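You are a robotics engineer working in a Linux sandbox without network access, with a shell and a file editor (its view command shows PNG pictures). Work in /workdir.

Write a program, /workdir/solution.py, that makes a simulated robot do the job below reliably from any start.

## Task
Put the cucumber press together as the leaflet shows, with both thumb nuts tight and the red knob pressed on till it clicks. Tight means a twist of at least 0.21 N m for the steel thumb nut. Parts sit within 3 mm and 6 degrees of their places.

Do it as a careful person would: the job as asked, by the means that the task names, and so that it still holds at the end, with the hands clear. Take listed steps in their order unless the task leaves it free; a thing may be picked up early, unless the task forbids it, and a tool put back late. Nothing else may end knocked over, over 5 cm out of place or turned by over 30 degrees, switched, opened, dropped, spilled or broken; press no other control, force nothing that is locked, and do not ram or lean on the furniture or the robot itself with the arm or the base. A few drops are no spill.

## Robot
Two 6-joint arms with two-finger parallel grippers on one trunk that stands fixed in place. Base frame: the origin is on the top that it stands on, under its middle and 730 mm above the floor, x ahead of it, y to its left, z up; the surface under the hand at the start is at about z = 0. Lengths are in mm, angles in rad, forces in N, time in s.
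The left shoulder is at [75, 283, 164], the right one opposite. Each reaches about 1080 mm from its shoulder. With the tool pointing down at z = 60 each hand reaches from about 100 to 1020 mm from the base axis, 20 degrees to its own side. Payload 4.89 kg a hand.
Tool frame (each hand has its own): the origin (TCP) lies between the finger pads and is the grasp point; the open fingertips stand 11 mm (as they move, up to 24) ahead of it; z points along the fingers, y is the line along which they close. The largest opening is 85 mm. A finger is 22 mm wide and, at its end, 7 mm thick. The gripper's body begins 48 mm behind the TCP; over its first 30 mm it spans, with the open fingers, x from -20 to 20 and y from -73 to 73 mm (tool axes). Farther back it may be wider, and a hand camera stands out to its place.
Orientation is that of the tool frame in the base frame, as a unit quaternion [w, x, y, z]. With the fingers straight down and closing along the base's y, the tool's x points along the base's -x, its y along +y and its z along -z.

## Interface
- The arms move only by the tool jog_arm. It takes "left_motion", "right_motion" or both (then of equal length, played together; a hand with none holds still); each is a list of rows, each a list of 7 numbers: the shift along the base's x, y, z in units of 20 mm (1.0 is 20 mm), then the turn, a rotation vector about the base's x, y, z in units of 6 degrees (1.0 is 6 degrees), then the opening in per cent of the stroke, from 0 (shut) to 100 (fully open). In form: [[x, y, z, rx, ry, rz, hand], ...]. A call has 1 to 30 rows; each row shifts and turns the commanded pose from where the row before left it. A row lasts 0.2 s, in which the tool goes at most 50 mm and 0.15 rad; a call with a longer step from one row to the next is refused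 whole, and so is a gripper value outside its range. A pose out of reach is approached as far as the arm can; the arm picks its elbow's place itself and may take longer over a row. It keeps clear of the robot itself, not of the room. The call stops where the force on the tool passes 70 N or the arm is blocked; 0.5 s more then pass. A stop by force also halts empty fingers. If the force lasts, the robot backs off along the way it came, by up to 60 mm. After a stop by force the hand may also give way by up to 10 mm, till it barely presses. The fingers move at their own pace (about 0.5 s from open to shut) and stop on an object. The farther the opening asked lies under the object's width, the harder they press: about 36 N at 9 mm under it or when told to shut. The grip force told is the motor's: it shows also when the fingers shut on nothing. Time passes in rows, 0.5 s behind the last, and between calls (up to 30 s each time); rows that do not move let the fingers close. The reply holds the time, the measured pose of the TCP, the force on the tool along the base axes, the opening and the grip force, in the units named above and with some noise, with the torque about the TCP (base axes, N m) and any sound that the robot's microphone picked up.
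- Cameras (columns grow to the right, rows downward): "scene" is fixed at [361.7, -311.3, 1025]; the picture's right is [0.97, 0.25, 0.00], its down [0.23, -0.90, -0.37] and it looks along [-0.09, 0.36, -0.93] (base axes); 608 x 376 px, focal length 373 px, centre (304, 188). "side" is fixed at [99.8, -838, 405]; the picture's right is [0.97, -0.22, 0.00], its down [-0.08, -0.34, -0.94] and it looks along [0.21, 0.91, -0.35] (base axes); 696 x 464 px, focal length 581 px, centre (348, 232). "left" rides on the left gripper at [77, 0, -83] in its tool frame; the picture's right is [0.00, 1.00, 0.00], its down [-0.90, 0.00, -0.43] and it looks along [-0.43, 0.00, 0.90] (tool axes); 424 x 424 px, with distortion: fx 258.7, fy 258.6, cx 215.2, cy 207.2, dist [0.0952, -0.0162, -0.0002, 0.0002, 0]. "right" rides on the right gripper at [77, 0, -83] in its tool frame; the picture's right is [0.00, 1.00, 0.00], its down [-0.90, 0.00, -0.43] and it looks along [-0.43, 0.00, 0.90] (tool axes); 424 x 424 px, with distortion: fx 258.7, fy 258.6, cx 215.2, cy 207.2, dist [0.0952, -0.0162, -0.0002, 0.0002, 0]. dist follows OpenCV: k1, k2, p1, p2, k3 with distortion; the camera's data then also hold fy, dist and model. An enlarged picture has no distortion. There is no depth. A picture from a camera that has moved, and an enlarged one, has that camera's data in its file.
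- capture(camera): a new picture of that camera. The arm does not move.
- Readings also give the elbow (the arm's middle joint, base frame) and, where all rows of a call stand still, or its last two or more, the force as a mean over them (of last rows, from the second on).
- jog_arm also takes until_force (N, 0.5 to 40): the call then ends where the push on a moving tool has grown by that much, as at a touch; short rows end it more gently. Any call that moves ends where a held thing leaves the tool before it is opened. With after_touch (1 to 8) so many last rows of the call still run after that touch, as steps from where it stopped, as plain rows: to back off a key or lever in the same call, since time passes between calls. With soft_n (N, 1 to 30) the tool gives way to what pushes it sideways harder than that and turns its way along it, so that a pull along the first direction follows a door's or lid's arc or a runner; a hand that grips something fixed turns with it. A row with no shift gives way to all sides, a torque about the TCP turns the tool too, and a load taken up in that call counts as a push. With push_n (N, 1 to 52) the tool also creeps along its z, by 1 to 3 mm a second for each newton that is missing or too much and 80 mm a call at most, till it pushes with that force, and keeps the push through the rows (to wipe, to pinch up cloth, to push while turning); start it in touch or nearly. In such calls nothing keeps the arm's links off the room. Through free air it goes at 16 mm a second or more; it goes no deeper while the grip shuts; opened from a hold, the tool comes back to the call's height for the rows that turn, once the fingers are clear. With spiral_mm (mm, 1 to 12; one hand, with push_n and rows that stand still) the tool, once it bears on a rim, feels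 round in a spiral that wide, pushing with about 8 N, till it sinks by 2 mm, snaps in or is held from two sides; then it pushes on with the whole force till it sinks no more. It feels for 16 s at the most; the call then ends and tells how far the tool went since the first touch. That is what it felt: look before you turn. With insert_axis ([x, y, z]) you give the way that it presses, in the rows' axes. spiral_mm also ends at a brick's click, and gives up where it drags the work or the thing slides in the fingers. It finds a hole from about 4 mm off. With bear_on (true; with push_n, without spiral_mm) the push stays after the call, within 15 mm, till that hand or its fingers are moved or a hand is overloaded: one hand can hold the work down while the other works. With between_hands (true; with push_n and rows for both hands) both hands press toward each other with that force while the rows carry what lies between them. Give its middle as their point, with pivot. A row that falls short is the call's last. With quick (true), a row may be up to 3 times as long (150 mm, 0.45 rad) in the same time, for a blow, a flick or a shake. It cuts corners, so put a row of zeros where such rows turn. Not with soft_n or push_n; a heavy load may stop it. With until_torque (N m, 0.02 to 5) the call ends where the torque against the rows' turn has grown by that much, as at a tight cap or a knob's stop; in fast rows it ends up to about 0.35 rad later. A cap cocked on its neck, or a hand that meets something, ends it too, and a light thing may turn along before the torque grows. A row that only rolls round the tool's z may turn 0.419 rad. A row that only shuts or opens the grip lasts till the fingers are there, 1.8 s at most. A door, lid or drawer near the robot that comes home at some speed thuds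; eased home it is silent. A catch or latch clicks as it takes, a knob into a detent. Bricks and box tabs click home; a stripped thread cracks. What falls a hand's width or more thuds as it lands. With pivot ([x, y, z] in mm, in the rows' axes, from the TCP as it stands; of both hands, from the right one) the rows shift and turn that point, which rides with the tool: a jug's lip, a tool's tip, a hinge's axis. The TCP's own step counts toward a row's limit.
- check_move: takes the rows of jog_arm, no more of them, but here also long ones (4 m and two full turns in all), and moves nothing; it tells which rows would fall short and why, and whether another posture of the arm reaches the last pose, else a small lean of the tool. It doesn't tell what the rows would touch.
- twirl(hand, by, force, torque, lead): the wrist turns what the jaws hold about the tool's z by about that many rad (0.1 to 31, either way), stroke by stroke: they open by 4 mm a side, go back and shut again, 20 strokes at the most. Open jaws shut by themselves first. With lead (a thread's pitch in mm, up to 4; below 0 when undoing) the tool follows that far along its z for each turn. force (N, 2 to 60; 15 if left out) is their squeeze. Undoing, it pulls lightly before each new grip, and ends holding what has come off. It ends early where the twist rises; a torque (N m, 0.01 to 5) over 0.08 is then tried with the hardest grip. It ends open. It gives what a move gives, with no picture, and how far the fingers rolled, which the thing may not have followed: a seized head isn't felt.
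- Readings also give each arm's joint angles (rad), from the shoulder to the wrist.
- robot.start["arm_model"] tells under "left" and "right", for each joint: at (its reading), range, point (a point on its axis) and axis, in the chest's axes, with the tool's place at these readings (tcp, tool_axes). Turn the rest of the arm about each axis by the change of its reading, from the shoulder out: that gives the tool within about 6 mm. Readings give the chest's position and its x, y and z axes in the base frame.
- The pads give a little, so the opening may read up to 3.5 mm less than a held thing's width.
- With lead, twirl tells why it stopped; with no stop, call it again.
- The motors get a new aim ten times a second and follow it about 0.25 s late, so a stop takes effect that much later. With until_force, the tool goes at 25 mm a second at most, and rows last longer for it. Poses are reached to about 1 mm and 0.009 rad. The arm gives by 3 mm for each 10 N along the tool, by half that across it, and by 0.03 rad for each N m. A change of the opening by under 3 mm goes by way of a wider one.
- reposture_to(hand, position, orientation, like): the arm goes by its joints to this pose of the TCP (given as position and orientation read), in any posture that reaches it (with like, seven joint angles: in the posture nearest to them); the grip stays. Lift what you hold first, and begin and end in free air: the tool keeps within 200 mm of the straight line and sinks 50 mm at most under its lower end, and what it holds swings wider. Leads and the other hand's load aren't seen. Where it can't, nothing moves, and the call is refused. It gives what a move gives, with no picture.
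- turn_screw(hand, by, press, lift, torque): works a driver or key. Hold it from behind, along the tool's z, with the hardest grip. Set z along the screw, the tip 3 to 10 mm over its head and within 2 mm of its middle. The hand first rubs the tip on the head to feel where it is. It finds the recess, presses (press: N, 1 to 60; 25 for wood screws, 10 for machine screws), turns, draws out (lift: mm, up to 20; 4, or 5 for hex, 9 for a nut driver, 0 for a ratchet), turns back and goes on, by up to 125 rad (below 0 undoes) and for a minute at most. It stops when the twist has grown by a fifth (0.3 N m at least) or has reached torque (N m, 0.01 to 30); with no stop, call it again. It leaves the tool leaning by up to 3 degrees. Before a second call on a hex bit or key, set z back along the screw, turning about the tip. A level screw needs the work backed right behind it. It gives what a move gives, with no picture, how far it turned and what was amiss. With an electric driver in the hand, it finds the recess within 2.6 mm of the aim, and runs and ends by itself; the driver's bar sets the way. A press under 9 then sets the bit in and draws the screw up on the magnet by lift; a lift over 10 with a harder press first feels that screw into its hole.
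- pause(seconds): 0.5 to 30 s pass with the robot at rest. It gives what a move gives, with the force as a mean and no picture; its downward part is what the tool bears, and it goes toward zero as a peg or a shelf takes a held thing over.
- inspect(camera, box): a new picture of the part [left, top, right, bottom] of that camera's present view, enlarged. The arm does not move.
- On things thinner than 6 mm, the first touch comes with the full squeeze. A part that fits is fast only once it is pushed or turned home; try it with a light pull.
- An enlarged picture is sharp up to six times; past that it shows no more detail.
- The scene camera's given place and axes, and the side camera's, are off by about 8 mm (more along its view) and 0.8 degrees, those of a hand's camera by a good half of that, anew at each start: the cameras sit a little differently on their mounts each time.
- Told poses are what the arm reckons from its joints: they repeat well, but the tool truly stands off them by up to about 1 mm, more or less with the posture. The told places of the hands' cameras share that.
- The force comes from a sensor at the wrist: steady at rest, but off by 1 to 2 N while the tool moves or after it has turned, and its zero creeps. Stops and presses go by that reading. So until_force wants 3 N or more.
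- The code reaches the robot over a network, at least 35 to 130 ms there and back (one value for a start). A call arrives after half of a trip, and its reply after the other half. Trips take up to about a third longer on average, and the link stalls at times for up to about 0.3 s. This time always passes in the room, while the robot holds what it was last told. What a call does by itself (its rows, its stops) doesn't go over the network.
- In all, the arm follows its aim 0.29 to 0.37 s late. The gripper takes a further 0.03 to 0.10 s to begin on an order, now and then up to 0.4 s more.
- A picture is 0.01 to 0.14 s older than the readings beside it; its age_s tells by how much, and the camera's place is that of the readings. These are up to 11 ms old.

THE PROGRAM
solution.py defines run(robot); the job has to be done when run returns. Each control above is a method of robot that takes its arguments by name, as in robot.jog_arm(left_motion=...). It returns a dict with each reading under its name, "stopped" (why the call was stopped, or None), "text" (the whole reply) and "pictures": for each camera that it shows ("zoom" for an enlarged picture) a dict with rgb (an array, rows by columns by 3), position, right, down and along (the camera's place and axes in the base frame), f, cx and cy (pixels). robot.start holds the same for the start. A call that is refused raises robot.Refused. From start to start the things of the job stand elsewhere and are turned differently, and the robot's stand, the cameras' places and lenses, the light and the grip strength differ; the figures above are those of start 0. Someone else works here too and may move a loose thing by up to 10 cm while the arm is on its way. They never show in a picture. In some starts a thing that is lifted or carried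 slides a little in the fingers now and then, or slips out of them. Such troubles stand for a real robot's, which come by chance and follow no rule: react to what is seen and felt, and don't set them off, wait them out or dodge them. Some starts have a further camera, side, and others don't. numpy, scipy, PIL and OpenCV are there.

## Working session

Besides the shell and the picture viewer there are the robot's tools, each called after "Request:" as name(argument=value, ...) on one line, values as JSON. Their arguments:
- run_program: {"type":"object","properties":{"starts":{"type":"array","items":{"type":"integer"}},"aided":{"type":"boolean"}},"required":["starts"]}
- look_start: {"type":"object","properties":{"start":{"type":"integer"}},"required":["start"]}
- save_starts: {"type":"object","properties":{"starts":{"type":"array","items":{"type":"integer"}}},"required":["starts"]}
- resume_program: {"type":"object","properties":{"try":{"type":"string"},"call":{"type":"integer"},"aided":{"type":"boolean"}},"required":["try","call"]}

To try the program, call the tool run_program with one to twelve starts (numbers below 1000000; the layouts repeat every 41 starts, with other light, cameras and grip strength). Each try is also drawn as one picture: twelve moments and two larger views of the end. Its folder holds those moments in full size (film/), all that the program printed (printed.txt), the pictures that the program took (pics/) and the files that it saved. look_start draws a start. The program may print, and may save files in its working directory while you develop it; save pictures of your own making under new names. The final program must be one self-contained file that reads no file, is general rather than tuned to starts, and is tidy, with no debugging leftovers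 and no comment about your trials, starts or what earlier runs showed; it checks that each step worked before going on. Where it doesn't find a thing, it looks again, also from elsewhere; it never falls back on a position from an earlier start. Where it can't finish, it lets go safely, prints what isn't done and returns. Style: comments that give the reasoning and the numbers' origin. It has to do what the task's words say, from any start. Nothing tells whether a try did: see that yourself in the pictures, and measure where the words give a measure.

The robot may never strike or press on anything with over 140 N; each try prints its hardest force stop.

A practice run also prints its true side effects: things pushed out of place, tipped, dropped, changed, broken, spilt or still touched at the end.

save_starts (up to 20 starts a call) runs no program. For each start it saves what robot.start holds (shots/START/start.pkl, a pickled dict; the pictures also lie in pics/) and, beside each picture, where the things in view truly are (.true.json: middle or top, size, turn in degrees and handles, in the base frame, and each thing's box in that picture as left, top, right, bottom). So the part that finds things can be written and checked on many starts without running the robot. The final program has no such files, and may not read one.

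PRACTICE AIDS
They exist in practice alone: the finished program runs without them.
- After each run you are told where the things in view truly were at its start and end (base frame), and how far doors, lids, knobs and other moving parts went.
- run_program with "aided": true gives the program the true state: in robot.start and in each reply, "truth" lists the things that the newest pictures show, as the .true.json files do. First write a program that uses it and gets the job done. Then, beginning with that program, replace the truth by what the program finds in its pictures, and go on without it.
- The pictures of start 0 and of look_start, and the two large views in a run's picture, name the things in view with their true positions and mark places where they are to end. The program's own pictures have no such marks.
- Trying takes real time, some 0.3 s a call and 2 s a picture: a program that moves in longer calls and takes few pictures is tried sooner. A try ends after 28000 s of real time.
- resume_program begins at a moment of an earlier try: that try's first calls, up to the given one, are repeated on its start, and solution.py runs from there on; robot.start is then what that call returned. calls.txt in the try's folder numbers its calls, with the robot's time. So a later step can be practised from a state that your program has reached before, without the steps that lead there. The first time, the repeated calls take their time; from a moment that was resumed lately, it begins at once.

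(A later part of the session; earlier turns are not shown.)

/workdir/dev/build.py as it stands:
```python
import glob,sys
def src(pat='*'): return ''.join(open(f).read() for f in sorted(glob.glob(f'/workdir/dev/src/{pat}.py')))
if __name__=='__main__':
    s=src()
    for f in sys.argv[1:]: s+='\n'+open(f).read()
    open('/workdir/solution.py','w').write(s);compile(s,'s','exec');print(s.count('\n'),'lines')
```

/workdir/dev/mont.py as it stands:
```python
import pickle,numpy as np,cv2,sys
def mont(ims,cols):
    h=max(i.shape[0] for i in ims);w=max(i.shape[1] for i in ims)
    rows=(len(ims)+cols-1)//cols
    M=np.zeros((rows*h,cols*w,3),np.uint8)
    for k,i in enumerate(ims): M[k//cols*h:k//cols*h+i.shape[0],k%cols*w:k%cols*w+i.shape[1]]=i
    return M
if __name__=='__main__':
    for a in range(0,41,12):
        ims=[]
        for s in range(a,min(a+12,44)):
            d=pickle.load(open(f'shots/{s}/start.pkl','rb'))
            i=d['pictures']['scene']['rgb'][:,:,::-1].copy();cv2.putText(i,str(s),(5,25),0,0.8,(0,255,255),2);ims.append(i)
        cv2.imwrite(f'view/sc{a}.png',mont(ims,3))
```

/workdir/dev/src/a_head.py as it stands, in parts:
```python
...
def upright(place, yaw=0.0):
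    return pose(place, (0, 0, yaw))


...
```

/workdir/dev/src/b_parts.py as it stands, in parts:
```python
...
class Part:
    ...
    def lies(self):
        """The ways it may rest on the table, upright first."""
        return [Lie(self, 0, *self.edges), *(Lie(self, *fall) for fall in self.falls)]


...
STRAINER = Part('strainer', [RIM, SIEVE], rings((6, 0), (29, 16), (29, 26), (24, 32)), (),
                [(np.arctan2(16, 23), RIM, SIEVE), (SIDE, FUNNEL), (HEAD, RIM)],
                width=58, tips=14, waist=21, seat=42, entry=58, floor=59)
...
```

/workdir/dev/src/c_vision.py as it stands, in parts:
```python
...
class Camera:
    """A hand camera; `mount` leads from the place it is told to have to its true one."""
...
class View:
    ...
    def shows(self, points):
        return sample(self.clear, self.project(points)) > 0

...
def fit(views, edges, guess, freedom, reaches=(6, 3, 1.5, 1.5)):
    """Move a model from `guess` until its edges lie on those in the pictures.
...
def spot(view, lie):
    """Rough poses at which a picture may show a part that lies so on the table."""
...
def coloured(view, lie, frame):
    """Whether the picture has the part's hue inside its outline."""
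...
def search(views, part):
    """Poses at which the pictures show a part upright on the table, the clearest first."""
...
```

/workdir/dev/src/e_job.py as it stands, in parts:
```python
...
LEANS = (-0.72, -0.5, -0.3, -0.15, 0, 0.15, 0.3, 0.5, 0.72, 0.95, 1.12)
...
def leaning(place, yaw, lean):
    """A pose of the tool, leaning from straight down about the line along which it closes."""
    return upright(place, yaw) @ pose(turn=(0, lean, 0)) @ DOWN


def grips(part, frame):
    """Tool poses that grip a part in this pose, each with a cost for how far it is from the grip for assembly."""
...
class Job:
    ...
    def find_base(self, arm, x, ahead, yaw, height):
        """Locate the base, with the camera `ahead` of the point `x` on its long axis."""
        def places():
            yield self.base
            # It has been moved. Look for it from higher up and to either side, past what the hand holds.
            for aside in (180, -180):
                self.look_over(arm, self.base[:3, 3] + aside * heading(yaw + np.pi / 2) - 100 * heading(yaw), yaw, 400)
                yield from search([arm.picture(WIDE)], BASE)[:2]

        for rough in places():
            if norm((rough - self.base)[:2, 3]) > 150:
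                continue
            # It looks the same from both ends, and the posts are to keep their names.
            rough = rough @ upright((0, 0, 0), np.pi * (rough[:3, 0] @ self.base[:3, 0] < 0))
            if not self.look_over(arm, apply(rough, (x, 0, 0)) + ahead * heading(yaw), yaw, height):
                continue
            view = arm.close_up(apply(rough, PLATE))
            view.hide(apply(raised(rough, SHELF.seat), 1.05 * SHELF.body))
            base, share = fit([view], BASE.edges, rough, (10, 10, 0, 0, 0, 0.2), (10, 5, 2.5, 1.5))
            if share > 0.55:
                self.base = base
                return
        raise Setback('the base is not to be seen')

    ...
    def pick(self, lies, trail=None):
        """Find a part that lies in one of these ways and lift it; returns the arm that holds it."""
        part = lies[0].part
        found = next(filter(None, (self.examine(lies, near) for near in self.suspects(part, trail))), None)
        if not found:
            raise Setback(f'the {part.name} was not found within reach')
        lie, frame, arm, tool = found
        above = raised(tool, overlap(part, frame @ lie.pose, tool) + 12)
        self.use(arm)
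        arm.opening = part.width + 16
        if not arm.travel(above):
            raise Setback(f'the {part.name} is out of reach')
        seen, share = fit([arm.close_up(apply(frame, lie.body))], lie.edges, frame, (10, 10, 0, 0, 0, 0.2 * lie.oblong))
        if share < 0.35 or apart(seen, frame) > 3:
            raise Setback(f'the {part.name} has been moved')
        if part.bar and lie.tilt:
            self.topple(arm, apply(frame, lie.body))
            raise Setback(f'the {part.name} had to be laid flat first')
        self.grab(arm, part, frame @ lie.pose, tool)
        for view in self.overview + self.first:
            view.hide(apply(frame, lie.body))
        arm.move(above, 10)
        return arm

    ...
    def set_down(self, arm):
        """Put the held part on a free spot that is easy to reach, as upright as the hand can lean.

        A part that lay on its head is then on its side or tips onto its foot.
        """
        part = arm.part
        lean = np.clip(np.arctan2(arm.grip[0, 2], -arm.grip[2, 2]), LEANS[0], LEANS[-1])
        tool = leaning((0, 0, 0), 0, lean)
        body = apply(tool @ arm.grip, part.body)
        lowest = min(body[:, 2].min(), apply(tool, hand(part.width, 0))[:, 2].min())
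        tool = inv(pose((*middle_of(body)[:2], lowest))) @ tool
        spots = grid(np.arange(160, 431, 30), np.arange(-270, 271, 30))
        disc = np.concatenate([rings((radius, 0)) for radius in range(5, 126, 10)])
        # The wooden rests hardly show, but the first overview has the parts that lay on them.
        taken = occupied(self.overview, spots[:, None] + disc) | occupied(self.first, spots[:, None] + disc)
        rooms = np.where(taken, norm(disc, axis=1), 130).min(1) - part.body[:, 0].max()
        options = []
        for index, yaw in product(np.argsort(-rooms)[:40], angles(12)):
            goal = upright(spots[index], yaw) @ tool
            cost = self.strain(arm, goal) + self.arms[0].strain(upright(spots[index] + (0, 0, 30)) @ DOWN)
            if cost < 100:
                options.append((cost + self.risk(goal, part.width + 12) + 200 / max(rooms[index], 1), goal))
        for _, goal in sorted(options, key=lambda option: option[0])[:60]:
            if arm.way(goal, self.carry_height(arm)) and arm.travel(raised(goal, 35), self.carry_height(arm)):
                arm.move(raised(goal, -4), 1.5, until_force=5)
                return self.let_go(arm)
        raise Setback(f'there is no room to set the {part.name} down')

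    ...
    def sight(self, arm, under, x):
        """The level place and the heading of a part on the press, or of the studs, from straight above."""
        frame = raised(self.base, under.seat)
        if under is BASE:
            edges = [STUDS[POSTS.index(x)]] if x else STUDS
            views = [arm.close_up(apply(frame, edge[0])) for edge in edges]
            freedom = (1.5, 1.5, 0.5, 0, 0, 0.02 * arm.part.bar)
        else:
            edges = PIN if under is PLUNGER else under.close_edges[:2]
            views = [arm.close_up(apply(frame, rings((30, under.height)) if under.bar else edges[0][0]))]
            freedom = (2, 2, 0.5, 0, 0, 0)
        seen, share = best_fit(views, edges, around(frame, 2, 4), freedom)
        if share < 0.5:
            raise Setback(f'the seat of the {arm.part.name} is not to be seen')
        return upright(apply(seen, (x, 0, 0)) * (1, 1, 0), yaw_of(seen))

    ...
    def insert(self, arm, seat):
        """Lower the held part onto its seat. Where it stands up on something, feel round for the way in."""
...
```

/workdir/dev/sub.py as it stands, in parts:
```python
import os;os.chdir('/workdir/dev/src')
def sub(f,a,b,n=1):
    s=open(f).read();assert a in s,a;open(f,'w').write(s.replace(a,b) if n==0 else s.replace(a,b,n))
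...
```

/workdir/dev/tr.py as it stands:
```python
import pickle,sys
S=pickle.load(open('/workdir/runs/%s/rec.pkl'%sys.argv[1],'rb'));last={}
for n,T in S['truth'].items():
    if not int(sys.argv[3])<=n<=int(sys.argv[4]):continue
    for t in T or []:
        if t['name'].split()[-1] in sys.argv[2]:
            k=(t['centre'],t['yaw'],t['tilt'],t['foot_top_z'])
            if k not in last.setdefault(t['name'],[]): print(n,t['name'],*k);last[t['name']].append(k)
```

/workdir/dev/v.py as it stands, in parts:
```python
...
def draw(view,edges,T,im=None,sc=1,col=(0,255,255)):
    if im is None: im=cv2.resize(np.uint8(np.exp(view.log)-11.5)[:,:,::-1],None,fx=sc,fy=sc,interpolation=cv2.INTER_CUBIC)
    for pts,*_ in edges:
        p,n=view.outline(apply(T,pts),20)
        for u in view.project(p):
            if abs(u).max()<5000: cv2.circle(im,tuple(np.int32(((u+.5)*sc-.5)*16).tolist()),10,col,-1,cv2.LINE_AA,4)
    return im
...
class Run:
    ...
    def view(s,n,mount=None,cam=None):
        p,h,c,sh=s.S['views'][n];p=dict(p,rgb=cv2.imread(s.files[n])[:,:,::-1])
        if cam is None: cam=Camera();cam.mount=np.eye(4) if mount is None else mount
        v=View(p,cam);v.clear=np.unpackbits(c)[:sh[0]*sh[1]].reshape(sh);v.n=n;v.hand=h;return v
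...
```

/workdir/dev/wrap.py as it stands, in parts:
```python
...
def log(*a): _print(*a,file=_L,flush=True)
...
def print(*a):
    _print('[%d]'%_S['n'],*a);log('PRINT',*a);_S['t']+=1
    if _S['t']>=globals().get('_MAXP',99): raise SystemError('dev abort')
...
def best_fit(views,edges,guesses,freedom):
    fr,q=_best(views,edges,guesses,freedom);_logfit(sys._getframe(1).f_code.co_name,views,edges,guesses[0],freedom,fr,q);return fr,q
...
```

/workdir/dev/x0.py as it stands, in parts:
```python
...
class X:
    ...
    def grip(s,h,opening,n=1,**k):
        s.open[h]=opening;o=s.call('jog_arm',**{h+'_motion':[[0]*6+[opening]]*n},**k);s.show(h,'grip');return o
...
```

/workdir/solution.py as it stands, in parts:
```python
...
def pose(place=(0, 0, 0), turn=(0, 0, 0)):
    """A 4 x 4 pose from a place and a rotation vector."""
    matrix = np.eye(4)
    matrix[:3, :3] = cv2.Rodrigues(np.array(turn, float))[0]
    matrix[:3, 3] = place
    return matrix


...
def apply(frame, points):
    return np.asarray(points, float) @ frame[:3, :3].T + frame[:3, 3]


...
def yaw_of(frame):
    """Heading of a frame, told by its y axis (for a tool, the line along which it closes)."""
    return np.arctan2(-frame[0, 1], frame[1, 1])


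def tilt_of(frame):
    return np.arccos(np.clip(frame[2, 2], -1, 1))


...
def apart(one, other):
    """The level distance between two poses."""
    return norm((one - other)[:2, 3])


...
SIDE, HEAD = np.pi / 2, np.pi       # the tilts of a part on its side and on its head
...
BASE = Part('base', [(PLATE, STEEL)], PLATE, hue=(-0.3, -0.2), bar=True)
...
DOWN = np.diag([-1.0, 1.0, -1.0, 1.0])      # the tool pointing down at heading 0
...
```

```bash
cd /workdir; dev/L 027_start34 0 345 230 | grep -E "SEARCH strainer|RECOG strainer.*tilt . q|RECOG strainer.*tilt .. q"; python3 dev/tr.py 027_start34 funnel 0 345; cd dev; python3 - <<'E'
from v import *
import re
R=Run('027_start34');l=[l for l in open(R.d+'/log.txt') if 'SEARCH strainer' in l][0];ns=eval(re.search(r'\[[0-9, ]+\]',l).group())
cam=Camera();cam.mount=[f for f in R.fits if R.S['views'][f['views'][0]][1]=='right'][-1]['mount'];ims=[]
for n in ns:
    v=R.view(n,cam=cam);t=upright((404,-120,0));im=draw(v,STRAINER.edges,t,sc=1)
    if v.shows(t[None,:3,3]).any():
        f,q=fit([v],STRAINER.edges,t,(10,10,0,0,0,0),(2,1.5));print(n,q,coloured(v,STRAINER.lies[0],f),[r[:2,3] for r in spot(v,STRAINER.lies[0])])
        ims.append(cv2.resize(im,(520,520)))
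cv2.imwrite('/tmp/m.png',np.hstack(ims))
E
```

```text
 SEARCH strainer [192,193,196,197,200,201] [array([ 324.,-380., 0.]),array([165.,-24., 0.])] 0.7s
 SEARCH strainer [310,311,314,315,318,319] [array([ 324.,-381., 0.]),array([165.,-25., 0.])] 0.6s
 RECOG strainer [346,343] [ 324. -381.] tilt 35 q0.80 [ 325. -380.1 17. ] TRUE strainer funnel [325.0,-380.0,17.0] tilt 35
11 strainer funnel [404.0, -120.0, 16.0] 107.0 0 [0.0, 32.0]
192 strainer funnel [325.0, -380.0, 17.0] -43.0 35 [-19.0, 52.0]
193 0.0026963386762250846 True [array([ 326., -380.]), array([ 330., -380.]), array([ 310., -168.]), array([ 506., -336.])]
196 0.0005112610238188253 True [array([398., 220.]), array([250., -56.]), array([302., -52.]), array([298., 224.])]
```

View /tmp/m.png

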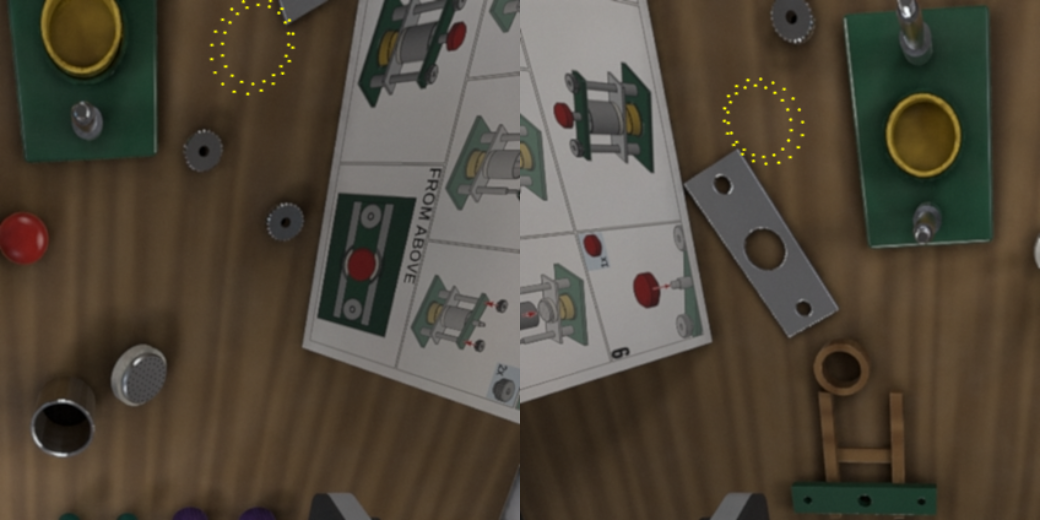

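```bash
cd /workdir/dev; python3 - <<'E'
import sys;sys.path.insert(0,'/workdir/dev')
from sub import *
J='e_job.py'
sub(J,'''        """Put the held part on a free spot that is easy to reach, as upright as the hand can lean.

        A part that lay on its head is then on its side or tips onto its foot.
        """
        part = arm.part
        lean = np.clip(np.arctan2(arm.grip[0, 2], -arm.grip[2, 2]), LEANS[0], LEANS[-1])
        tool = leaning((0, 0, 0), 0, lean)
''','''        """Put the held part on a free spot that is easy to reach, as upright as the hand can lean."""
        part = arm.part
        lean = np.arctan2(arm.grip[0, 2], -arm.grip[2, 2])
        if abs(lean) > 2:
            # From its head it takes two grips. Laid just on its side in between, it does not roll over again.
            lean -= np.sign(lean) * SIDE
        tool = leaning((0, 0, 0), 0, np.clip(lean, LEANS[0], LEANS[-1]))
''')
sub(J,"        if share < 0.35 or apart(seen, frame) > 3:","        if share < 0.35 or apart(seen, frame) > 3 + 5 * tilt_of(tool @ DOWN):")
sub(J,"""            base, share = fit([view], BASE.edges, rough, (10, 10, 0, 0, 0, 0.2), (10, 5, 2.5, 1.5))
""","""            freedom = (10, 10, 0, 0, 0, 0.2)
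            shifted, _ = fit([view], BASE.edges, rough, freedom, (10, 5, 2.5))
            base, share = best_fit([view], BASE.edges, [rough, shifted], freedom)
""")
sub(J,"""        return upright(apply(seen, (x, 0, 0)) * (1, 1, 0), yaw_of(seen))""","""        level = upright(seen[:3, 3] * (1, 1, 0), yaw_of(seen))
        if under is BASE:
            self.base = level
        return level @ pose((x, 0, 0))""")
E
cd ..; python3 dev/build.py dev/wrap.py dev/p5.py; sed -i 's/^_MAXP=5/_MAXP=12/' solution.py; echo _MAXP=12 > dev/p12.py; grep -h "FIT find_base" runs/02[257]*/log.txt | awk '{print $5}' | sort | head -12 | tr '\n' ' '
```

```text
1451 lines
q0.69 q0.71 q0.73 q0.75 q0.75 q0.75 q0.77 q0.77 q0.78 q0.78 q0.79 q0.79 
```

Request:
run_program(starts=[37,38,39,40,41,42,43,44,45,46,47,48], aided=true)

```text
start 37: the program ran to its end; ended at 827 s after 606 calls; force stops 0; side effects: none; picture: runs/028_start37/film.png
truly, at the start (base frame, mm): press base middle [290.0, 0.0, 76.0], turned -90.0 degrees; juice cup middle [116.0, 163.0, 13.0], turned -132.0 degrees; press shelf middle [413.0, 256.0, 15.0], turned -2.0 degrees; strainer funnel middle [258.0, 176.0, 16.0], turned 3.0 degrees; press barrel middle [228.0, -309.0, 30.0], turned 6.0 degrees; press plunger middle [422.0, -21.0, 47.0], turned 140.0 degrees; press yoke middle [416.0, 339.0, 17.0], turned -2.0 degrees; steel thumb nut middle [421.0, -336.0, 8.0], turned -30.0 degrees; steel thumb nut middle [209.0, -138.0, 8.0], turned -35.0 degrees; palm knob middle [131.0, -25.0, 13.0], turned 112.0 degrees; cucumber press leaflet middle [604.0, -25.0, 133.0], turned -86.0 degrees; cell cap middle [465.0, -465.0, 13.0], turned -90.0 degrees; cell cap middle [390.0, -465.0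, 13.0], turned -90.0 degrees; bar rest middle [414.0, 294.0, 6.0], turned -2.0 degrees; round cell middle [320.0, -465.0, 25.0], turned -90.0 degrees; strainer rest middle [365.0, 170.0, 9.0], turned -90.0 degrees
truly, at the end (base frame, mm): press base middle [289.0, -1.0, 76.0], turned -92.0 degrees; juice cup middle [290.0, -1.0, 25.0], turned -144.0 degrees; press shelf middle [289.0, -1.0, 55.0], turned 88.0 degrees; strainer funnel middle [290.0, -1.0, 58.0], turned -9.0 degrees; press barrel middle [290.0, 0.0, 98.0], turned -15.0 degrees; press plunger middle [290.0, 0.0, 121.0], turned 128.0 degrees; press yoke middle [290.0, -1.0, 134.0], turned 88.0 degrees; steel thumb nut middle [288.0, -61.0, 147.0], turned -91.0 degrees; steel thumb nut middle [291.0, 59.0, 147.0], turned 172.0 degrees; palm knob middle [290.0, 0.0, 170.0], turned -20.0 degrees; strainer rest middle [365.0, 170.0, 9.0], turned -90.0 degrees; cucumber press leaflet middle [604.0, -25.0, 133.0], turned -86.0 degrees; bar rest middle [414.0, 294.0, 6.0], turned -2.0 degrees
END

start 38: the program ran to its end; ended at 893 s after 671 calls; force stops 0; side effects: none; picture: runs/028_start38/film.png
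truly, at the start (base frame, mm): press base middle [268.0, -95.0, 76.0], turned -86.0 degrees; juice cup middle [396.0, -72.0, 13.0], turned 104.0 degrees; press shelf middle [410.0, 184.0, 15.0], turned 0.0 degrees; strainer funnel middle [151.0, 12.0, 16.0], turned -54.0 degrees; press barrel middle [407.0, -394.0, 30.0], turned -152.0 degrees; press plunger middle [403.0, -166.0, 47.0], turned -145.0 degrees; press yoke middle [410.0, 267.0, 17.0], turned 0.0 degrees; steel thumb nut middle [154.0, -164.0, 8.0], turned -8.0 degrees; steel thumb nut middle [183.0, -313.0, 8.0], turned -144.0 degrees; palm knob middle [210.0, -428.0, 13.0], turned -134.0 degrees; cucumber press leaflet middle [570.0, -73.0, 133.0], turned -91.0 degrees; strainer rest middle [365.0, 70.0, 9.0], turned -90.0 degrees; bar rest middle [410.0, 222.0, 6.0], turned 0.0 degrees; cell cap middle [465.0, -565.0, 13.0], turned -90.0 degrees; cell cap middle [390.0, -565.0, 13.0], turned -90.0 degrees; round cell middle [320.0, -565.0, 25.0], turned -90.0 degrees
truly, at the end (base frame, mm): press base middle [267.0, -96.0, 76.0], turned -88.0 degrees; juice cup middle [266.0, -95.0, 25.0], turned 97.0 degrees; press shelf middle [267.0, -95.0, 55.0], turned 93.0 degrees; strainer funnel middle [267.0, -95.0, 58.0], turned -104.0 degrees; press barrel middle [267.0, -95.0, 98.0], turned 171.0 degrees; press plunger middle [267.0, -95.0, 121.0], turned -167.0 degrees; press yoke middle [267.0, -96.0, 134.0], turned -88.0 degrees; steel thumb nut middle [269.0, -156.0, 147.0], turned -73.0 degrees; steel thumb nut middle [264.0, -36.0, 147.0], turned -115.0 degrees; palm knob middle [267.0, -95.0, 170.0], turned 138.0 degrees; strainer rest middle [365.0, 70.0, 9.0], turned -90.0 degrees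; cucumber press leaflet middle [570.0, -73.0, 133.0], turned -91.0 degrees
[339] Setback: the thumb nut slipped out of the hand.
END

start 39: the program ran to its end; ended at 86 s after 129 calls; force stops 0; side effects: none; picture: runs/028_start39/film.png
truly, at the start (base frame, mm): press base middle [160.0, -95.0, 76.0], turned 69.0 degrees; juice cup middle [184.0, 147.0, 13.0], turned 13.0 degrees; press shelf middle [367.0, 196.0, 15.0], turned 1.0 degrees; strainer funnel middle [399.0, -40.0, 16.0], turned -5.0 degrees; press barrel middle [376.0, -305.0, 30.0], turned -58.0 degrees; press plunger middle [443.0, -200.0, 47.0], turned -76.0 degrees; press yoke middle [365.0, 279.0, 17.0], turned 1.0 degrees; steel thumb nut middle [376.0, -148.0, 8.0], turned -33.0 degrees; steel thumb nut middle [427.0, -443.0, 8.0], turned 31.0 degrees; palm knob middle [348.0, -467.0, 13.0], turned 153.0 degrees; cucumber press leaflet middle [617.0, -53.0, 133.0], turned -92.0 degrees; cell cap middle [465.0, -565.0, 13.0], turned -90.0 degrees; cell cap middle [390.0, -565.0, 13.0], turned -90.0 degrees; strainer rest middle [365.0, 70.0, 9.0], turned -90.0 degrees; round cell middle [320.0, -565.0, 25.0], turned -90.0 degrees; bar rest middle [366.0, 234.0, 6.0], turned 1.0 degrees
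truly, at the end (base frame, mm): press base middle [160.0, -95.0, 76.0], turned 69.0 degrees; juice cup middle [184.0, 147.0, 13.0], turned 13.0 degrees; press shelf middle [367.0, 196.0, 15.0], turned 1.0 degrees; strainer funnel middle [399.0, -40.0, 16.0], turned -5.0 degrees; press barrel middle [376.0, -305.0, 30.0], turned -58.0 degrees; press plunger middle [443.0, -200.0, 47.0], turned -76.0 degrees; press yoke middle [365.0, 279.0, 17.0], turned 1.0 degrees; steel thumb nut middle [376.0, -148.0, 8.0], turned -33.0 degrees; steel thumb nut middle [427.0, -443.0, 8.0], turned 31.0 degrees; palm knob middle [348.0, -467.0, 13.0], turned 153.0 degrees
[48] Setback: the right arm cannot get out of the way.
[57] Setback: the right camera could not be calibrated.
[66] Setback: the right camera could not be calibrated.
[75] Setback: the right camera could not be calibrated.
[84] Setback: the right camera could not be calibrated.
[93] Setback: the right camera could not be calibrated.
[102] Setback: the right camera could not be calibrated.
[111] Setback: the right camera could not be calibrated.
[120] Setback: the right camera could not be calibrated.
[129] Setback: the right camera could not be calibrated.
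[129] Not done: juice cup, shelf, strainer, barrel, plunger, yoke, thumb nut, thumb nut, knob
END

start 40: the program ran to its end; ended at 901 s after 694 calls; force stops 0; side effects: none; picture: runs/028_start40/film.png
truly, at the start (base frame, mm): press base middle [181.0, -78.0, 76.0], turned 109.0 degrees; juice cup middle [207.0, 88.0, 13.0], turned 22.0 degrees; press shelf middle [304.0, 195.0, 15.0], turned -16.0 degrees; strainer funnel middle [451.0, 63.0, 16.0], turned -101.0 degrees; press barrel middle [421.0, -102.0, 30.0], turned -34.0 degrees; press plunger middle [301.0, -285.0, 47.0], turned 96.0 degrees; press yoke middle [327.0, 275.0, 17.0], turned -16.0 degrees; steel thumb nut middle [250.0, -216.0, 8.0], turned -43.0 degrees; steel thumb nut middle [465.0, -205.0, 8.0], turned 122.0 degrees; palm knob middle [324.0, -55.0, 13.0], turned 97.0 degrees; cucumber press leaflet middle [603.0, -149.0, 133.0], turned -88.0 degrees; strainer rest middle [365.0, 70.0, 9.0], turned -90.0 degrees; bar rest middle [315.0, 232.0, 6.0], turned -16.0 degrees; cell cap middle [465.0, -565.0, 13.0], turned -90.0 degrees; cell cap middle [390.0, -565.0, 13.0], turned -90.0 degrees
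truly, at the end (base frame, mm): press base middle [181.0, -79.0, 76.0], turned 108.0 degrees; juice cup middle [181.0, -79.0, 25.0], turned 59.0 degrees; press shelf middle [181.0, -78.0, 55.0], turned -72.0 degrees; strainer funnel middle [181.0, -79.0, 58.0], turned -89.0 degrees; press barrel middle [182.0, -79.0, 98.0], turned 7.0 degrees; press plunger middle [182.0, -79.0, 121.0], turned 178.0 degrees; press yoke middle [182.0, -79.0, 134.0], turned -73.0 degrees; steel thumb nut middle [199.0, -136.0, 147.0], turned -69.0 degrees; steel thumb nut middle [163.0, -22.0, 147.0], turned 155.0 degrees; palm knob middle [182.0, -79.0, 170.0], turned -1.0 degrees; strainer rest middle [365.0, 70.0, 9.0], turned -90.0 degrees; bar rest middle [315.0, 232.0, 6.0], turned -16.0 degrees
[496] Setback: the thumb nut slipped out of the hand.
END

start 41: the program ran to its end; ended at 1091 s after 841 calls; force stops 0; side effects: none; picture: runs/028_start41/film.png
truly, at the start (base frame, mm): press base middle [202.0, -75.0, 76.0], turned 165.0 degrees; juice cup middle [263.0, 74.0, 13.0], turned 47.0 degrees; press shelf middle [223.0, 295.0, 15.0], turned -17.0 degrees; strainer funnel middle [130.0, 131.0, 16.0], turned 12.0 degrees; press barrel middle [404.0, -23.0, 30.0], turned 4.0 degrees; press plunger middle [134.0, -217.0, 47.0], turned 87.0 degrees; press yoke middle [247.0, 374.0, 17.0], turned -17.0 degrees; steel thumb nut middle [207.0, -252.0, 8.0], turned -32.0 degrees; steel thumb nut middle [247.0, -352.0, 8.0], turned 94.0 degrees; palm knob middle [361.0, -208.0, 13.0], turned 63.0 degrees; cucumber press leaflet middle [575.0, 93.0, 133.0], turned -83.0 degrees; cell cap middle [465.0, -465.0, 13.0], turned -90.0 degrees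; strainer rest middle [365.0, 170.0, 9.0], turned -90.0 degrees; cell cap middle [390.0, -465.0, 13.0], turned -90.0 degrees
truly, at the end (base frame, mm): press base middle [202.0, -76.0, 76.0], turned 164.0 degrees; juice cup middle [203.0, -76.0, 25.0], turned 12.0 degrees; press shelf middle [202.0, -76.0, 55.0], turned -16.0 degrees; strainer funnel middle [202.0, -76.0, 58.0], turned 51.0 degrees; press barrel middle [202.0, -76.0, 98.0], turned -2.0 degrees; press plunger middle [203.0, -76.0, 121.0], turned 106.0 degrees; press yoke middle [203.0, -76.0, 134.0], turned 164.0 degrees; steel thumb nut middle [260.0, -92.0, 147.0], turned -32.0 degrees; steel thumb nut middle [145.0, -59.0, 147.0], turned -70.0 degrees; palm knob middle [203.0, -76.0, 170.0], turned 6.0 degrees; strainer rest middle [365.0, 170.0, 9.0], turned -90.0 degrees
[458] Setback: the thumb nut slipped out of the hand.
[599] Setback: the thumb nut does not go home.
[769] Setback: the knob slipped out of the hand.
END

start 42: the program ran to its end; ended at 892 s after 697 calls; force stops 0; side effects: none; picture: runs/028_start42/film.png
truly, at the start (base frame, mm): press base middle [284.0, -21.0, 76.0], turned 174.0 degrees; juice cup middle [438.0, 26.0, 13.0], turned -25.0 degrees; press shelf middle [196.0, 169.0, 15.0], turned -12.0 degrees; strainer funnel middle [406.0, 261.0, 16.0], turned 93.0 degrees; press barrel middle [440.0, -149.0, 30.0], turned -50.0 degrees; press plunger middle [389.0, -374.0, 47.0], turned 175.0 degrees; press yoke middle [213.0, 250.0, 17.0], turned -12.0 degrees; steel thumb nut middle [131.0, -126.0, 8.0], turned -119.0 degrees; steel thumb nut middle [317.0, -210.0, 8.0], turned -73.0 degrees; palm knob middle [213.0,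 -271.0, 13.0], turned -78.0 degrees; cucumber press leaflet middle [610.0, 13.0, 133.0], turned -91.0 degrees; strainer rest middle [365.0, 170.0, 9.0], turned -90.0 degrees; cell cap middle [465.0, -465.0, 13.0], turned -90.0 degrees; cell cap middle [390.0, -465.0, 13.0], turned -90.0 degrees; round cell middle [320.0, -465.0, 25.0], turned -90.0 degrees; round cell middle [255.0, -465.0, 25.0], turned -90.0 degrees
truly, at the end (base frame, mm): press base middle [283.0, -22.0, 76.0], turned 172.0 degrees; juice cup middle [283.0, -22.0, 25.0], turned 22.0 degrees; press shelf middle [283.0, -22.0, 55.0], turned -8.0 degrees; strainer funnel middle [284.0, -22.0, 58.0], turned 127.0 degrees; press barrel middle [284.0, -23.0, 98.0], turned -45.0 degrees; press plunger middle [284.0, -22.0, 121.0], turned 89.0 degrees; press yoke middle [283.0, -22.0, 134.0], turned -8.0 degrees; steel thumb nut middle [224.0, -14.0, 147.0], turned 87.0 degrees; steel thumb nut middle [343.0, -30.0, 147.0], turned -63.0 degrees; palm knob middle [284.0, -22.0, 170.0], turned -63.0 degrees; strainer rest middle [365.0, 170.0, 9.0], turned -90.0 degrees; bar rest middle [204.0, 205.0, 6.0], turned -12.0 degrees; cucumber press leaflet middle [610.0, 13.0, 133.0], turned -91.0 degrees
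[209] Setback: the barrel slipped out of the hand.
[290] Setback: the plunger slipped out of the hand.
END

start 43: the program ran to its end; ended at 919 s after 671 calls; force stops 0; side effects: none; picture: runs/028_start43/film.png
truly, at the start (base frame, mm): press base middle [371.0, -49.0, 76.0], turned -151.0 degrees; juice cup middle [288.0, 113.0, 13.0], turned -80.0 degrees; press shelf middle [349.0, 229.0, 15.0], turned -15.0 degrees; strainer funnel middle [189.0, 60.0, 16.0], turned 59.0 degrees; press barrel middle [345.0, -195.0, 30.0], turned -8.0 degrees; press plunger middle [500.0, -339.0, 47.0], turned -177.0 degrees; press yoke middle [370.0, 309.0, 17.0], turned -15.0 degrees; steel thumb nut middle [184.0, -147.0, 8.0], turned -153.0 degrees; steel thumb nut middle [466.0, -187.0, 8.0], turned -40.0 degrees; palm knob middle [248.0, -284.0, 13.0], turned -43.0 degrees; cucumber press leaflet middle [608.0, -21.0, 133.0], turned -89.0 degrees; strainer rest middle [365.0, 120.0, 9.0], turned -90.0 degrees; bar rest middle [359.0, 265.0, 6.0], turned -15.0 degrees
truly, at the end (base frame, mm): press base middle [370.0, -49.0, 76.0], turned -151.0 degrees; juice cup middle [370.0, -49.0, 25.0], turned -27.0 degrees; press shelf middle [370.0, -49.0, 55.0], turned -151.0 degrees; strainer funnel middle [371.0, -48.0, 58.0], turned 97.0 degrees; press barrel middle [371.0, -49.0, 98.0], turned 0.0 degrees; press plunger middle [371.0, -49.0, 121.0], turned -133.0 degrees; press yoke middle [371.0, -49.0, 134.0], turned 29.0 degrees; steel thumb nut middle [317.0, -78.0, 147.0], turned -164.0 degrees; steel thumb nut middle [423.0, -20.0, 147.0], turned -20.0 degrees; palm knob middle [371.0, -49.0, 170.0], turned 5.0 degrees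; cucumber press leaflet middle [608.0, -21.0, 133.0], turned -89.0 degrees; strainer rest middle [365.0, 120.0, 9.0], turned -90.0 degrees; bar rest middle [359.0, 265.0, 6.0], turned -15.0 degrees
truly, parts that move: second left window sash turns from 0 (shut) to 80 (open) degrees: 0 at the start, 0 to 0 on the way, 0 at the end
[237] Setback: the plunger has been moved.
END

start 44: the program ran to its end; ended at 1002 s after 739 calls; force stops 0; side effects: none; picture: runs/028_start44/film.png
truly, at the start (base frame, mm): press base middle [252.0, 1.0, 76.0], turned 68.0 degrees; juice cup middle [81.0, 157.0, 13.0], turned -33.0 degrees; press shelf middle [376.0, 270.0, 15.0], turned -17.0 degrees; strainer funnel middle [416.0, 72.0, 16.0], turned -96.0 degrees; press barrel middle [407.0, -146.0, 30.0], turned 136.0 degrees; press plunger middle [136.0, -182.0, 47.0], turned 71.0 degrees; press yoke middle [401.0, 349.0, 17.0], turned -17.0 degrees; steel thumb nut middle [423.0, -60.0, 8.0], turned 128.0 degrees; steel thumb nut middle [332.0, -345.0, 8.0], turned -119.0 degrees; palm knob middle [482.0, -304.0, 13.0], turned 56.0 degrees; cucumber press leaflet middle [605.0, -26.0, 133.0], turned -87.0 degrees; cell cap middle [465.0, -465.0, 13.0], turned -90.0 degrees; bar rest middle [387.0, 306.0, 6.0], turned -17.0 degrees; cell cap middle [390.0, -465.0, 13.0], turned -90.0 degrees; round cell middle [320.0, -465.0, 25.0], turned -90.0 degrees; strainer rest middle [365.0, 170.0, 9.0], turned -90.0 degrees
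truly, at the end (base frame, mm): press base middle [252.0, 1.0, 76.0], turned 67.0 degrees; juice cup middle [252.0, 0.0, 25.0], turned -81.0 degrees; press shelf middle [251.0, 1.0, 55.0], turned 67.0 degrees; strainer funnel middle [251.0, 1.0, 58.0], turned -109.0 degrees; press barrel middle [251.0, 1.0, 98.0], turned 133.0 degrees; press plunger middle [251.0, 1.0, 121.0], turned -2.0 degrees; press yoke middle [252.0, 1.0, 134.0], turned 67.0 degrees; steel thumb nut middle [275.0, 56.0, 147.0], turned 48.0 degrees; steel thumb nut middle [228.0, -55.0, 147.0], turned -165.0 degrees; palm knob middle [251.0, 1.0, 170.0], turned -22.0 degrees; strainer rest middle [365.0, 170.0, 9.0], turned -90.0 degrees; cucumber press leaflet middle [605.0, -26.0, 133.0], turned -87.0 degrees; bar rest middle [387.0, 306.0, 6.0], turned -17.0 degrees
[288] Setback: the yoke slipped out of the hand.
[339] Setback: the yoke has to be stood up and gripped anew.
[391] Setback: the yoke slipped out of the hand.
END

start 45: the program ran to its end; ended at 950 s after 724 calls; force stops 0; side effects: none; picture: runs/028_start45/film.png
truly, at the start (base frame, mm): press base middle [271.0, -161.0, 76.0], turned 9.0 degrees; juice cup middle [125.0, 119.0, 13.0], turned 139.0 degrees; press shelf middle [324.0, 151.0, 15.0], turned 0.0 degrees; strainer funnel middle [197.0, -37.0, 16.0], turned -147.0 degrees; press barrel middle [272.0, -481.0, 30.0], turned 117.0 degrees; press plunger middle [426.0, -279.0, 47.0], turned 24.0 degrees; press yoke middle [324.0, 234.0, 17.0], turned 0.0 degrees; steel thumb nut middle [337.0, -38.0, 8.0], turned -52.0 degrees; steel thumb nut middle [397.0, -400.0, 8.0], turned -157.0 degrees; palm knob middle [223.0, -301.0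, 13.0], turned 179.0 degrees; cucumber press leaflet middle [568.0, 21.0, 133.0], turned -105.0 degrees; cell cap middle [465.0, -565.0, 13.0], turned -90.0 degrees; cell cap middle [390.0, -565.0, 13.0], turned -90.0 degrees; gear cover middle [380.0, -655.0, 17.0], turned -180.0 degrees; cover rest middle [380.0, -655.0, 6.0], turned 0.0 degrees; round cell middle [320.0, -565.0, 25.0], turned -90.0 degrees
truly, at the end (base frame, mm): press base middle [270.0, -160.0, 76.0], turned 8.0 degrees; juice cup middle [270.0, -160.0, 25.0], turned 126.0 degrees; press shelf middle [270.0, -160.0, 55.0], turned 8.0 degrees; strainer funnel middle [271.0, -160.0, 58.0], turned -158.0 degrees; press barrel middle [271.0, -160.0, 98.0], turned 180.0 degrees; press plunger middle [271.0, -160.0, 121.0], turned 123.0 degrees; press yoke middle [270.0, -160.0, 134.0], turned 8.0 degrees; steel thumb nut middle [210.0, -168.0, 147.0], turned -58.0 degrees; steel thumb nut middle [329.0, -152.0, 147.0], turned 15.0 degrees; palm knob middle [271.0, -160.0, 170.0], turned -155.0 degrees; strainer rest middle [365.0, 70.0, 9.0], turned -90.0 degrees; cucumber press leaflet middle [568.0, 21.0, 133.0], turned -105.0 degrees
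truly, parts that move: second left window handle turns from 0 (shut) to 90 (open) degrees: 0 at the start, 0 to 0 on the way, 0 at the end
[175] Setback: the strainer was not found within reach.
[272] Setback: the barrel has to be stood up and gripped anew.
END

start 46: the program ran to its end; ended at 1340 s after 1045 calls; force stops 0; side effects: cp yoke is still touched; picture: runs/028_start46/film.png
truly, at the start (base frame, mm): press base middle [424.0, 12.0, 76.0], turned 87.0 degrees; juice cup middle [134.0, 70.0, 13.0], turned -132.0 degrees; press shelf middle [243.0, 266.0, 15.0], turned -15.0 degrees; strainer funnel middle [305.0, -41.0, 16.0], turned -104.0 degrees; press barrel middle [359.0, -189.0, 30.0], turned 105.0 degrees; press plunger middle [181.0, -207.0, 47.0], turned -88.0 degrees; press yoke middle [265.0, 346.0, 17.0], turned -15.0 degrees; steel thumb nut middle [250.0, -215.0, 8.0], turned -27.0 degrees; steel thumb nut middle [461.0, -266.0, 8.0], turned -57.0 degrees; palm knob middle [267.0, 58.0, 13.0], turned -170.0 degrees; cucumber press leaflet middle [598.0, 25.0, 133.0], turned -89.0 degrees; second left window handle middle [779.0, -365.0, 647.0], turned to 0.0 degrees (shut 0.0, open 90.0); cell cap middle [465.0, -465.0, 13.0], turned -90.0 degrees; strainer rest middle [365.0, 170.0, 9.0], turned -90.0 degrees; cell cap middle [390.0, -465.0, 13.0], turned -90.0 degrees
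truly, at the end (base frame, mm): press base middle [424.0, 12.0, 76.0], turned 87.0 degrees; press shelf middle [425.0, 12.0, 55.0], turned 87.0 degrees; strainer funnel middle [426.0, 12.0, 58.0], turned -146.0 degrees; press barrel middle [426.0, 11.0, 98.0], turned 122.0 degrees; press plunger middle [427.0, 11.0, 121.0], turned -5.0 degrees; press yoke middle [494.0, 7.0, 275.0], turned -3.0 degrees; steel thumb nut middle [250.0, -215.0, 8.0], turned -27.0 degrees; steel thumb nut middle [461.0, -266.0, 8.0], turned -57.0 degrees; palm knob middle [267.0, 58.0, 13.0], turned -170.0 degrees; cucumber press leaflet middle [600.0, 26.0, 133.0], turned -89.0 degrees; strainer rest middle [365.0, 170.0, 9.0], turned -90.0 degrees
truly, parts that move: second left window handle turns from 0 (shut) to 90 (open) degrees: 0 at the start, 0 to 0 on the way, 0 at the end; second left window sash turns from 0 (shut) to 80 (open) degrees: 0 at the start, 0 to 0 on the way, 0 at the end
[180] Setback: the seat of the shelf is not to be seen.
[396] Setback: the strainer was not found within reach.
[436] Setback: the strainer has been moved.
[601] Setback: the seat of the yoke is not to be seen.
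[658] Setback: the seat of the yoke is not to be seen.
[715] Setback: the seat of the yoke is not to be seen.
[770] Setback: the seat of the yoke is not to be seen.
[825] Setback: the seat of the yoke is not to be seen.
[880] Setback: the seat of the yoke is not to be seen.
[935] Setback: the seat of the yoke is not to be seen.
[990] Setback: the seat of the yoke is not to be seen.
[1045] Setback: the seat of the yoke is not to be seen.
abort

start 47: the program ran to its end; ended at 822 s after 599 calls; force stops 0; side effects: none; picture: runs/028_start47/film.png
truly, at the start (base frame, mm): press base middle [240.0, -50.0, 76.0], turned -90.0 degrees; juice cup middle [61.0, -98.0, 13.0], turned 12.0 degrees; press shelf middle [168.0, 221.0, 15.0], turned -16.0 degrees; strainer funnel middle [372.0, 30.0, 16.0], turned -53.0 degrees; press barrel middle [448.0, -304.0, 30.0], turned -164.0 degrees; press plunger middle [190.0, -457.0, 47.0], turned -79.0 degrees; press yoke middle [191.0, 300.0, 17.0], turned -16.0 degrees; steel thumb nut middle [300.0, -183.0, 8.0], turned -39.0 degrees; steel thumb nut middle [387.0, -135.0, 8.0], turned -129.0 degrees; palm knob middle [403.0, -58.0, 13.0], turned -148.0 degrees; cucumber press leaflet middle [564.0, 25.0, 133.0], turned -88.0 degrees; strainer rest middle [315.0, 120.0, 9.0], turned -90.0 degrees
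truly, at the end (base frame, mm): press base middle [240.0, -50.0, 76.0], turned -90.0 degrees; juice cup middle [240.0, -50.0, 25.0], turned -102.0 degrees; press shelf middle [240.0, -51.0, 55.0], turned 90.0 degrees; strainer funnel middle [240.0, -51.0, 58.0], turned -78.0 degrees; press barrel middle [240.0, -51.0, 98.0], turned -160.0 degrees; press plunger middle [240.0, -51.0, 121.0], turned 66.0 degrees; press yoke middle [240.0, -50.0, 134.0], turned -91.0 degrees; steel thumb nut middle [240.0, 10.0, 147.0], turned -130.0 degrees; steel thumb nut middle [239.0, -110.0, 147.0], turned -144.0 degrees; palm knob middle [240.0, -51.0, 170.0], turned -128.0 degrees; strainer rest middle [315.0, 120.0, 9.0], turned -90.0 degrees; cucumber press leaflet middle [564.0, 25.0, 133.0], turned -88.0 degrees; bar rest middle [178.0, 253.0, 6.0], turned -16.0 degrees
truly, parts that move: second left window sash turns from 0 (shut) to 80 (open) degrees: 0 at the start, 0 to 0 on the way, 0 at the end
END

start 48: the program ran to its end; ended at 775 s after 594 calls; force stops 0; side effects: none; picture: runs/028_start48/film.png
truly, at the start (base frame, mm): press base middle [173.0, -95.0, 76.0], turned 77.0 degrees; juice cup middle [233.0, 109.0, 13.0], turned 125.0 degrees; press shelf middle [227.0, 248.0, 15.0], turned 23.0 degrees; strainer funnel middle [440.0, -19.0, 16.0], turned -154.0 degrees; press barrel middle [332.0, -88.0, 30.0], turned 142.0 degrees; press plunger middle [421.0, -148.0, 47.0], turned 74.0 degrees; press yoke middle [194.0, 325.0, 17.0], turned 23.0 degrees; steel thumb nut middle [353.0, -229.0, 8.0], turned 53.0 degrees; steel thumb nut middle [392.0, -320.0, 8.0], turned 66.0 degrees; palm knob middle [443.0, -244.0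, 13.0], turned -51.0 degrees; cucumber press leaflet middle [607.0, -63.0, 133.0], turned -88.0 degrees; strainer rest middle [365.0, 120.0, 9.0], turned -90.0 degrees; cell cap middle [465.0, -515.0, 13.0], turned -90.0 degrees; cell cap middle [390.0, -515.0, 13.0], turned -90.0 degrees; round cell middle [320.0, -515.0, 25.0], turned -90.0 degrees; bar rest middle [212.0, 283.0, 6.0], turned 23.0 degrees
truly, at the end (base frame, mm): press base middle [173.0, -95.0, 76.0], turned 76.0 degrees; juice cup middle [173.0, -94.0, 25.0], turned 101.0 degrees; press shelf middle [173.0, -94.0, 55.0], turned 76.0 degrees; strainer funnel middle [173.0, -94.0, 58.0], turned -148.0 degrees; press barrel middle [173.0, -94.0, 98.0], turned 163.0 degrees; press plunger middle [174.0, -94.0, 121.0], turned 156.0 degrees; press yoke middle [173.0, -94.0, 134.0], turned 76.0 degrees; steel thumb nut middle [159.0, -153.0, 147.0], turned 40.0 degrees; steel thumb nut middle [188.0, -36.0, 147.0], turned -129.0 degrees; palm knob middle [174.0, -94.0, 171.0], turned -165.0 degrees; strainer rest middle [365.0, 120.0, 9.0], turned -90.0 degrees
END
```

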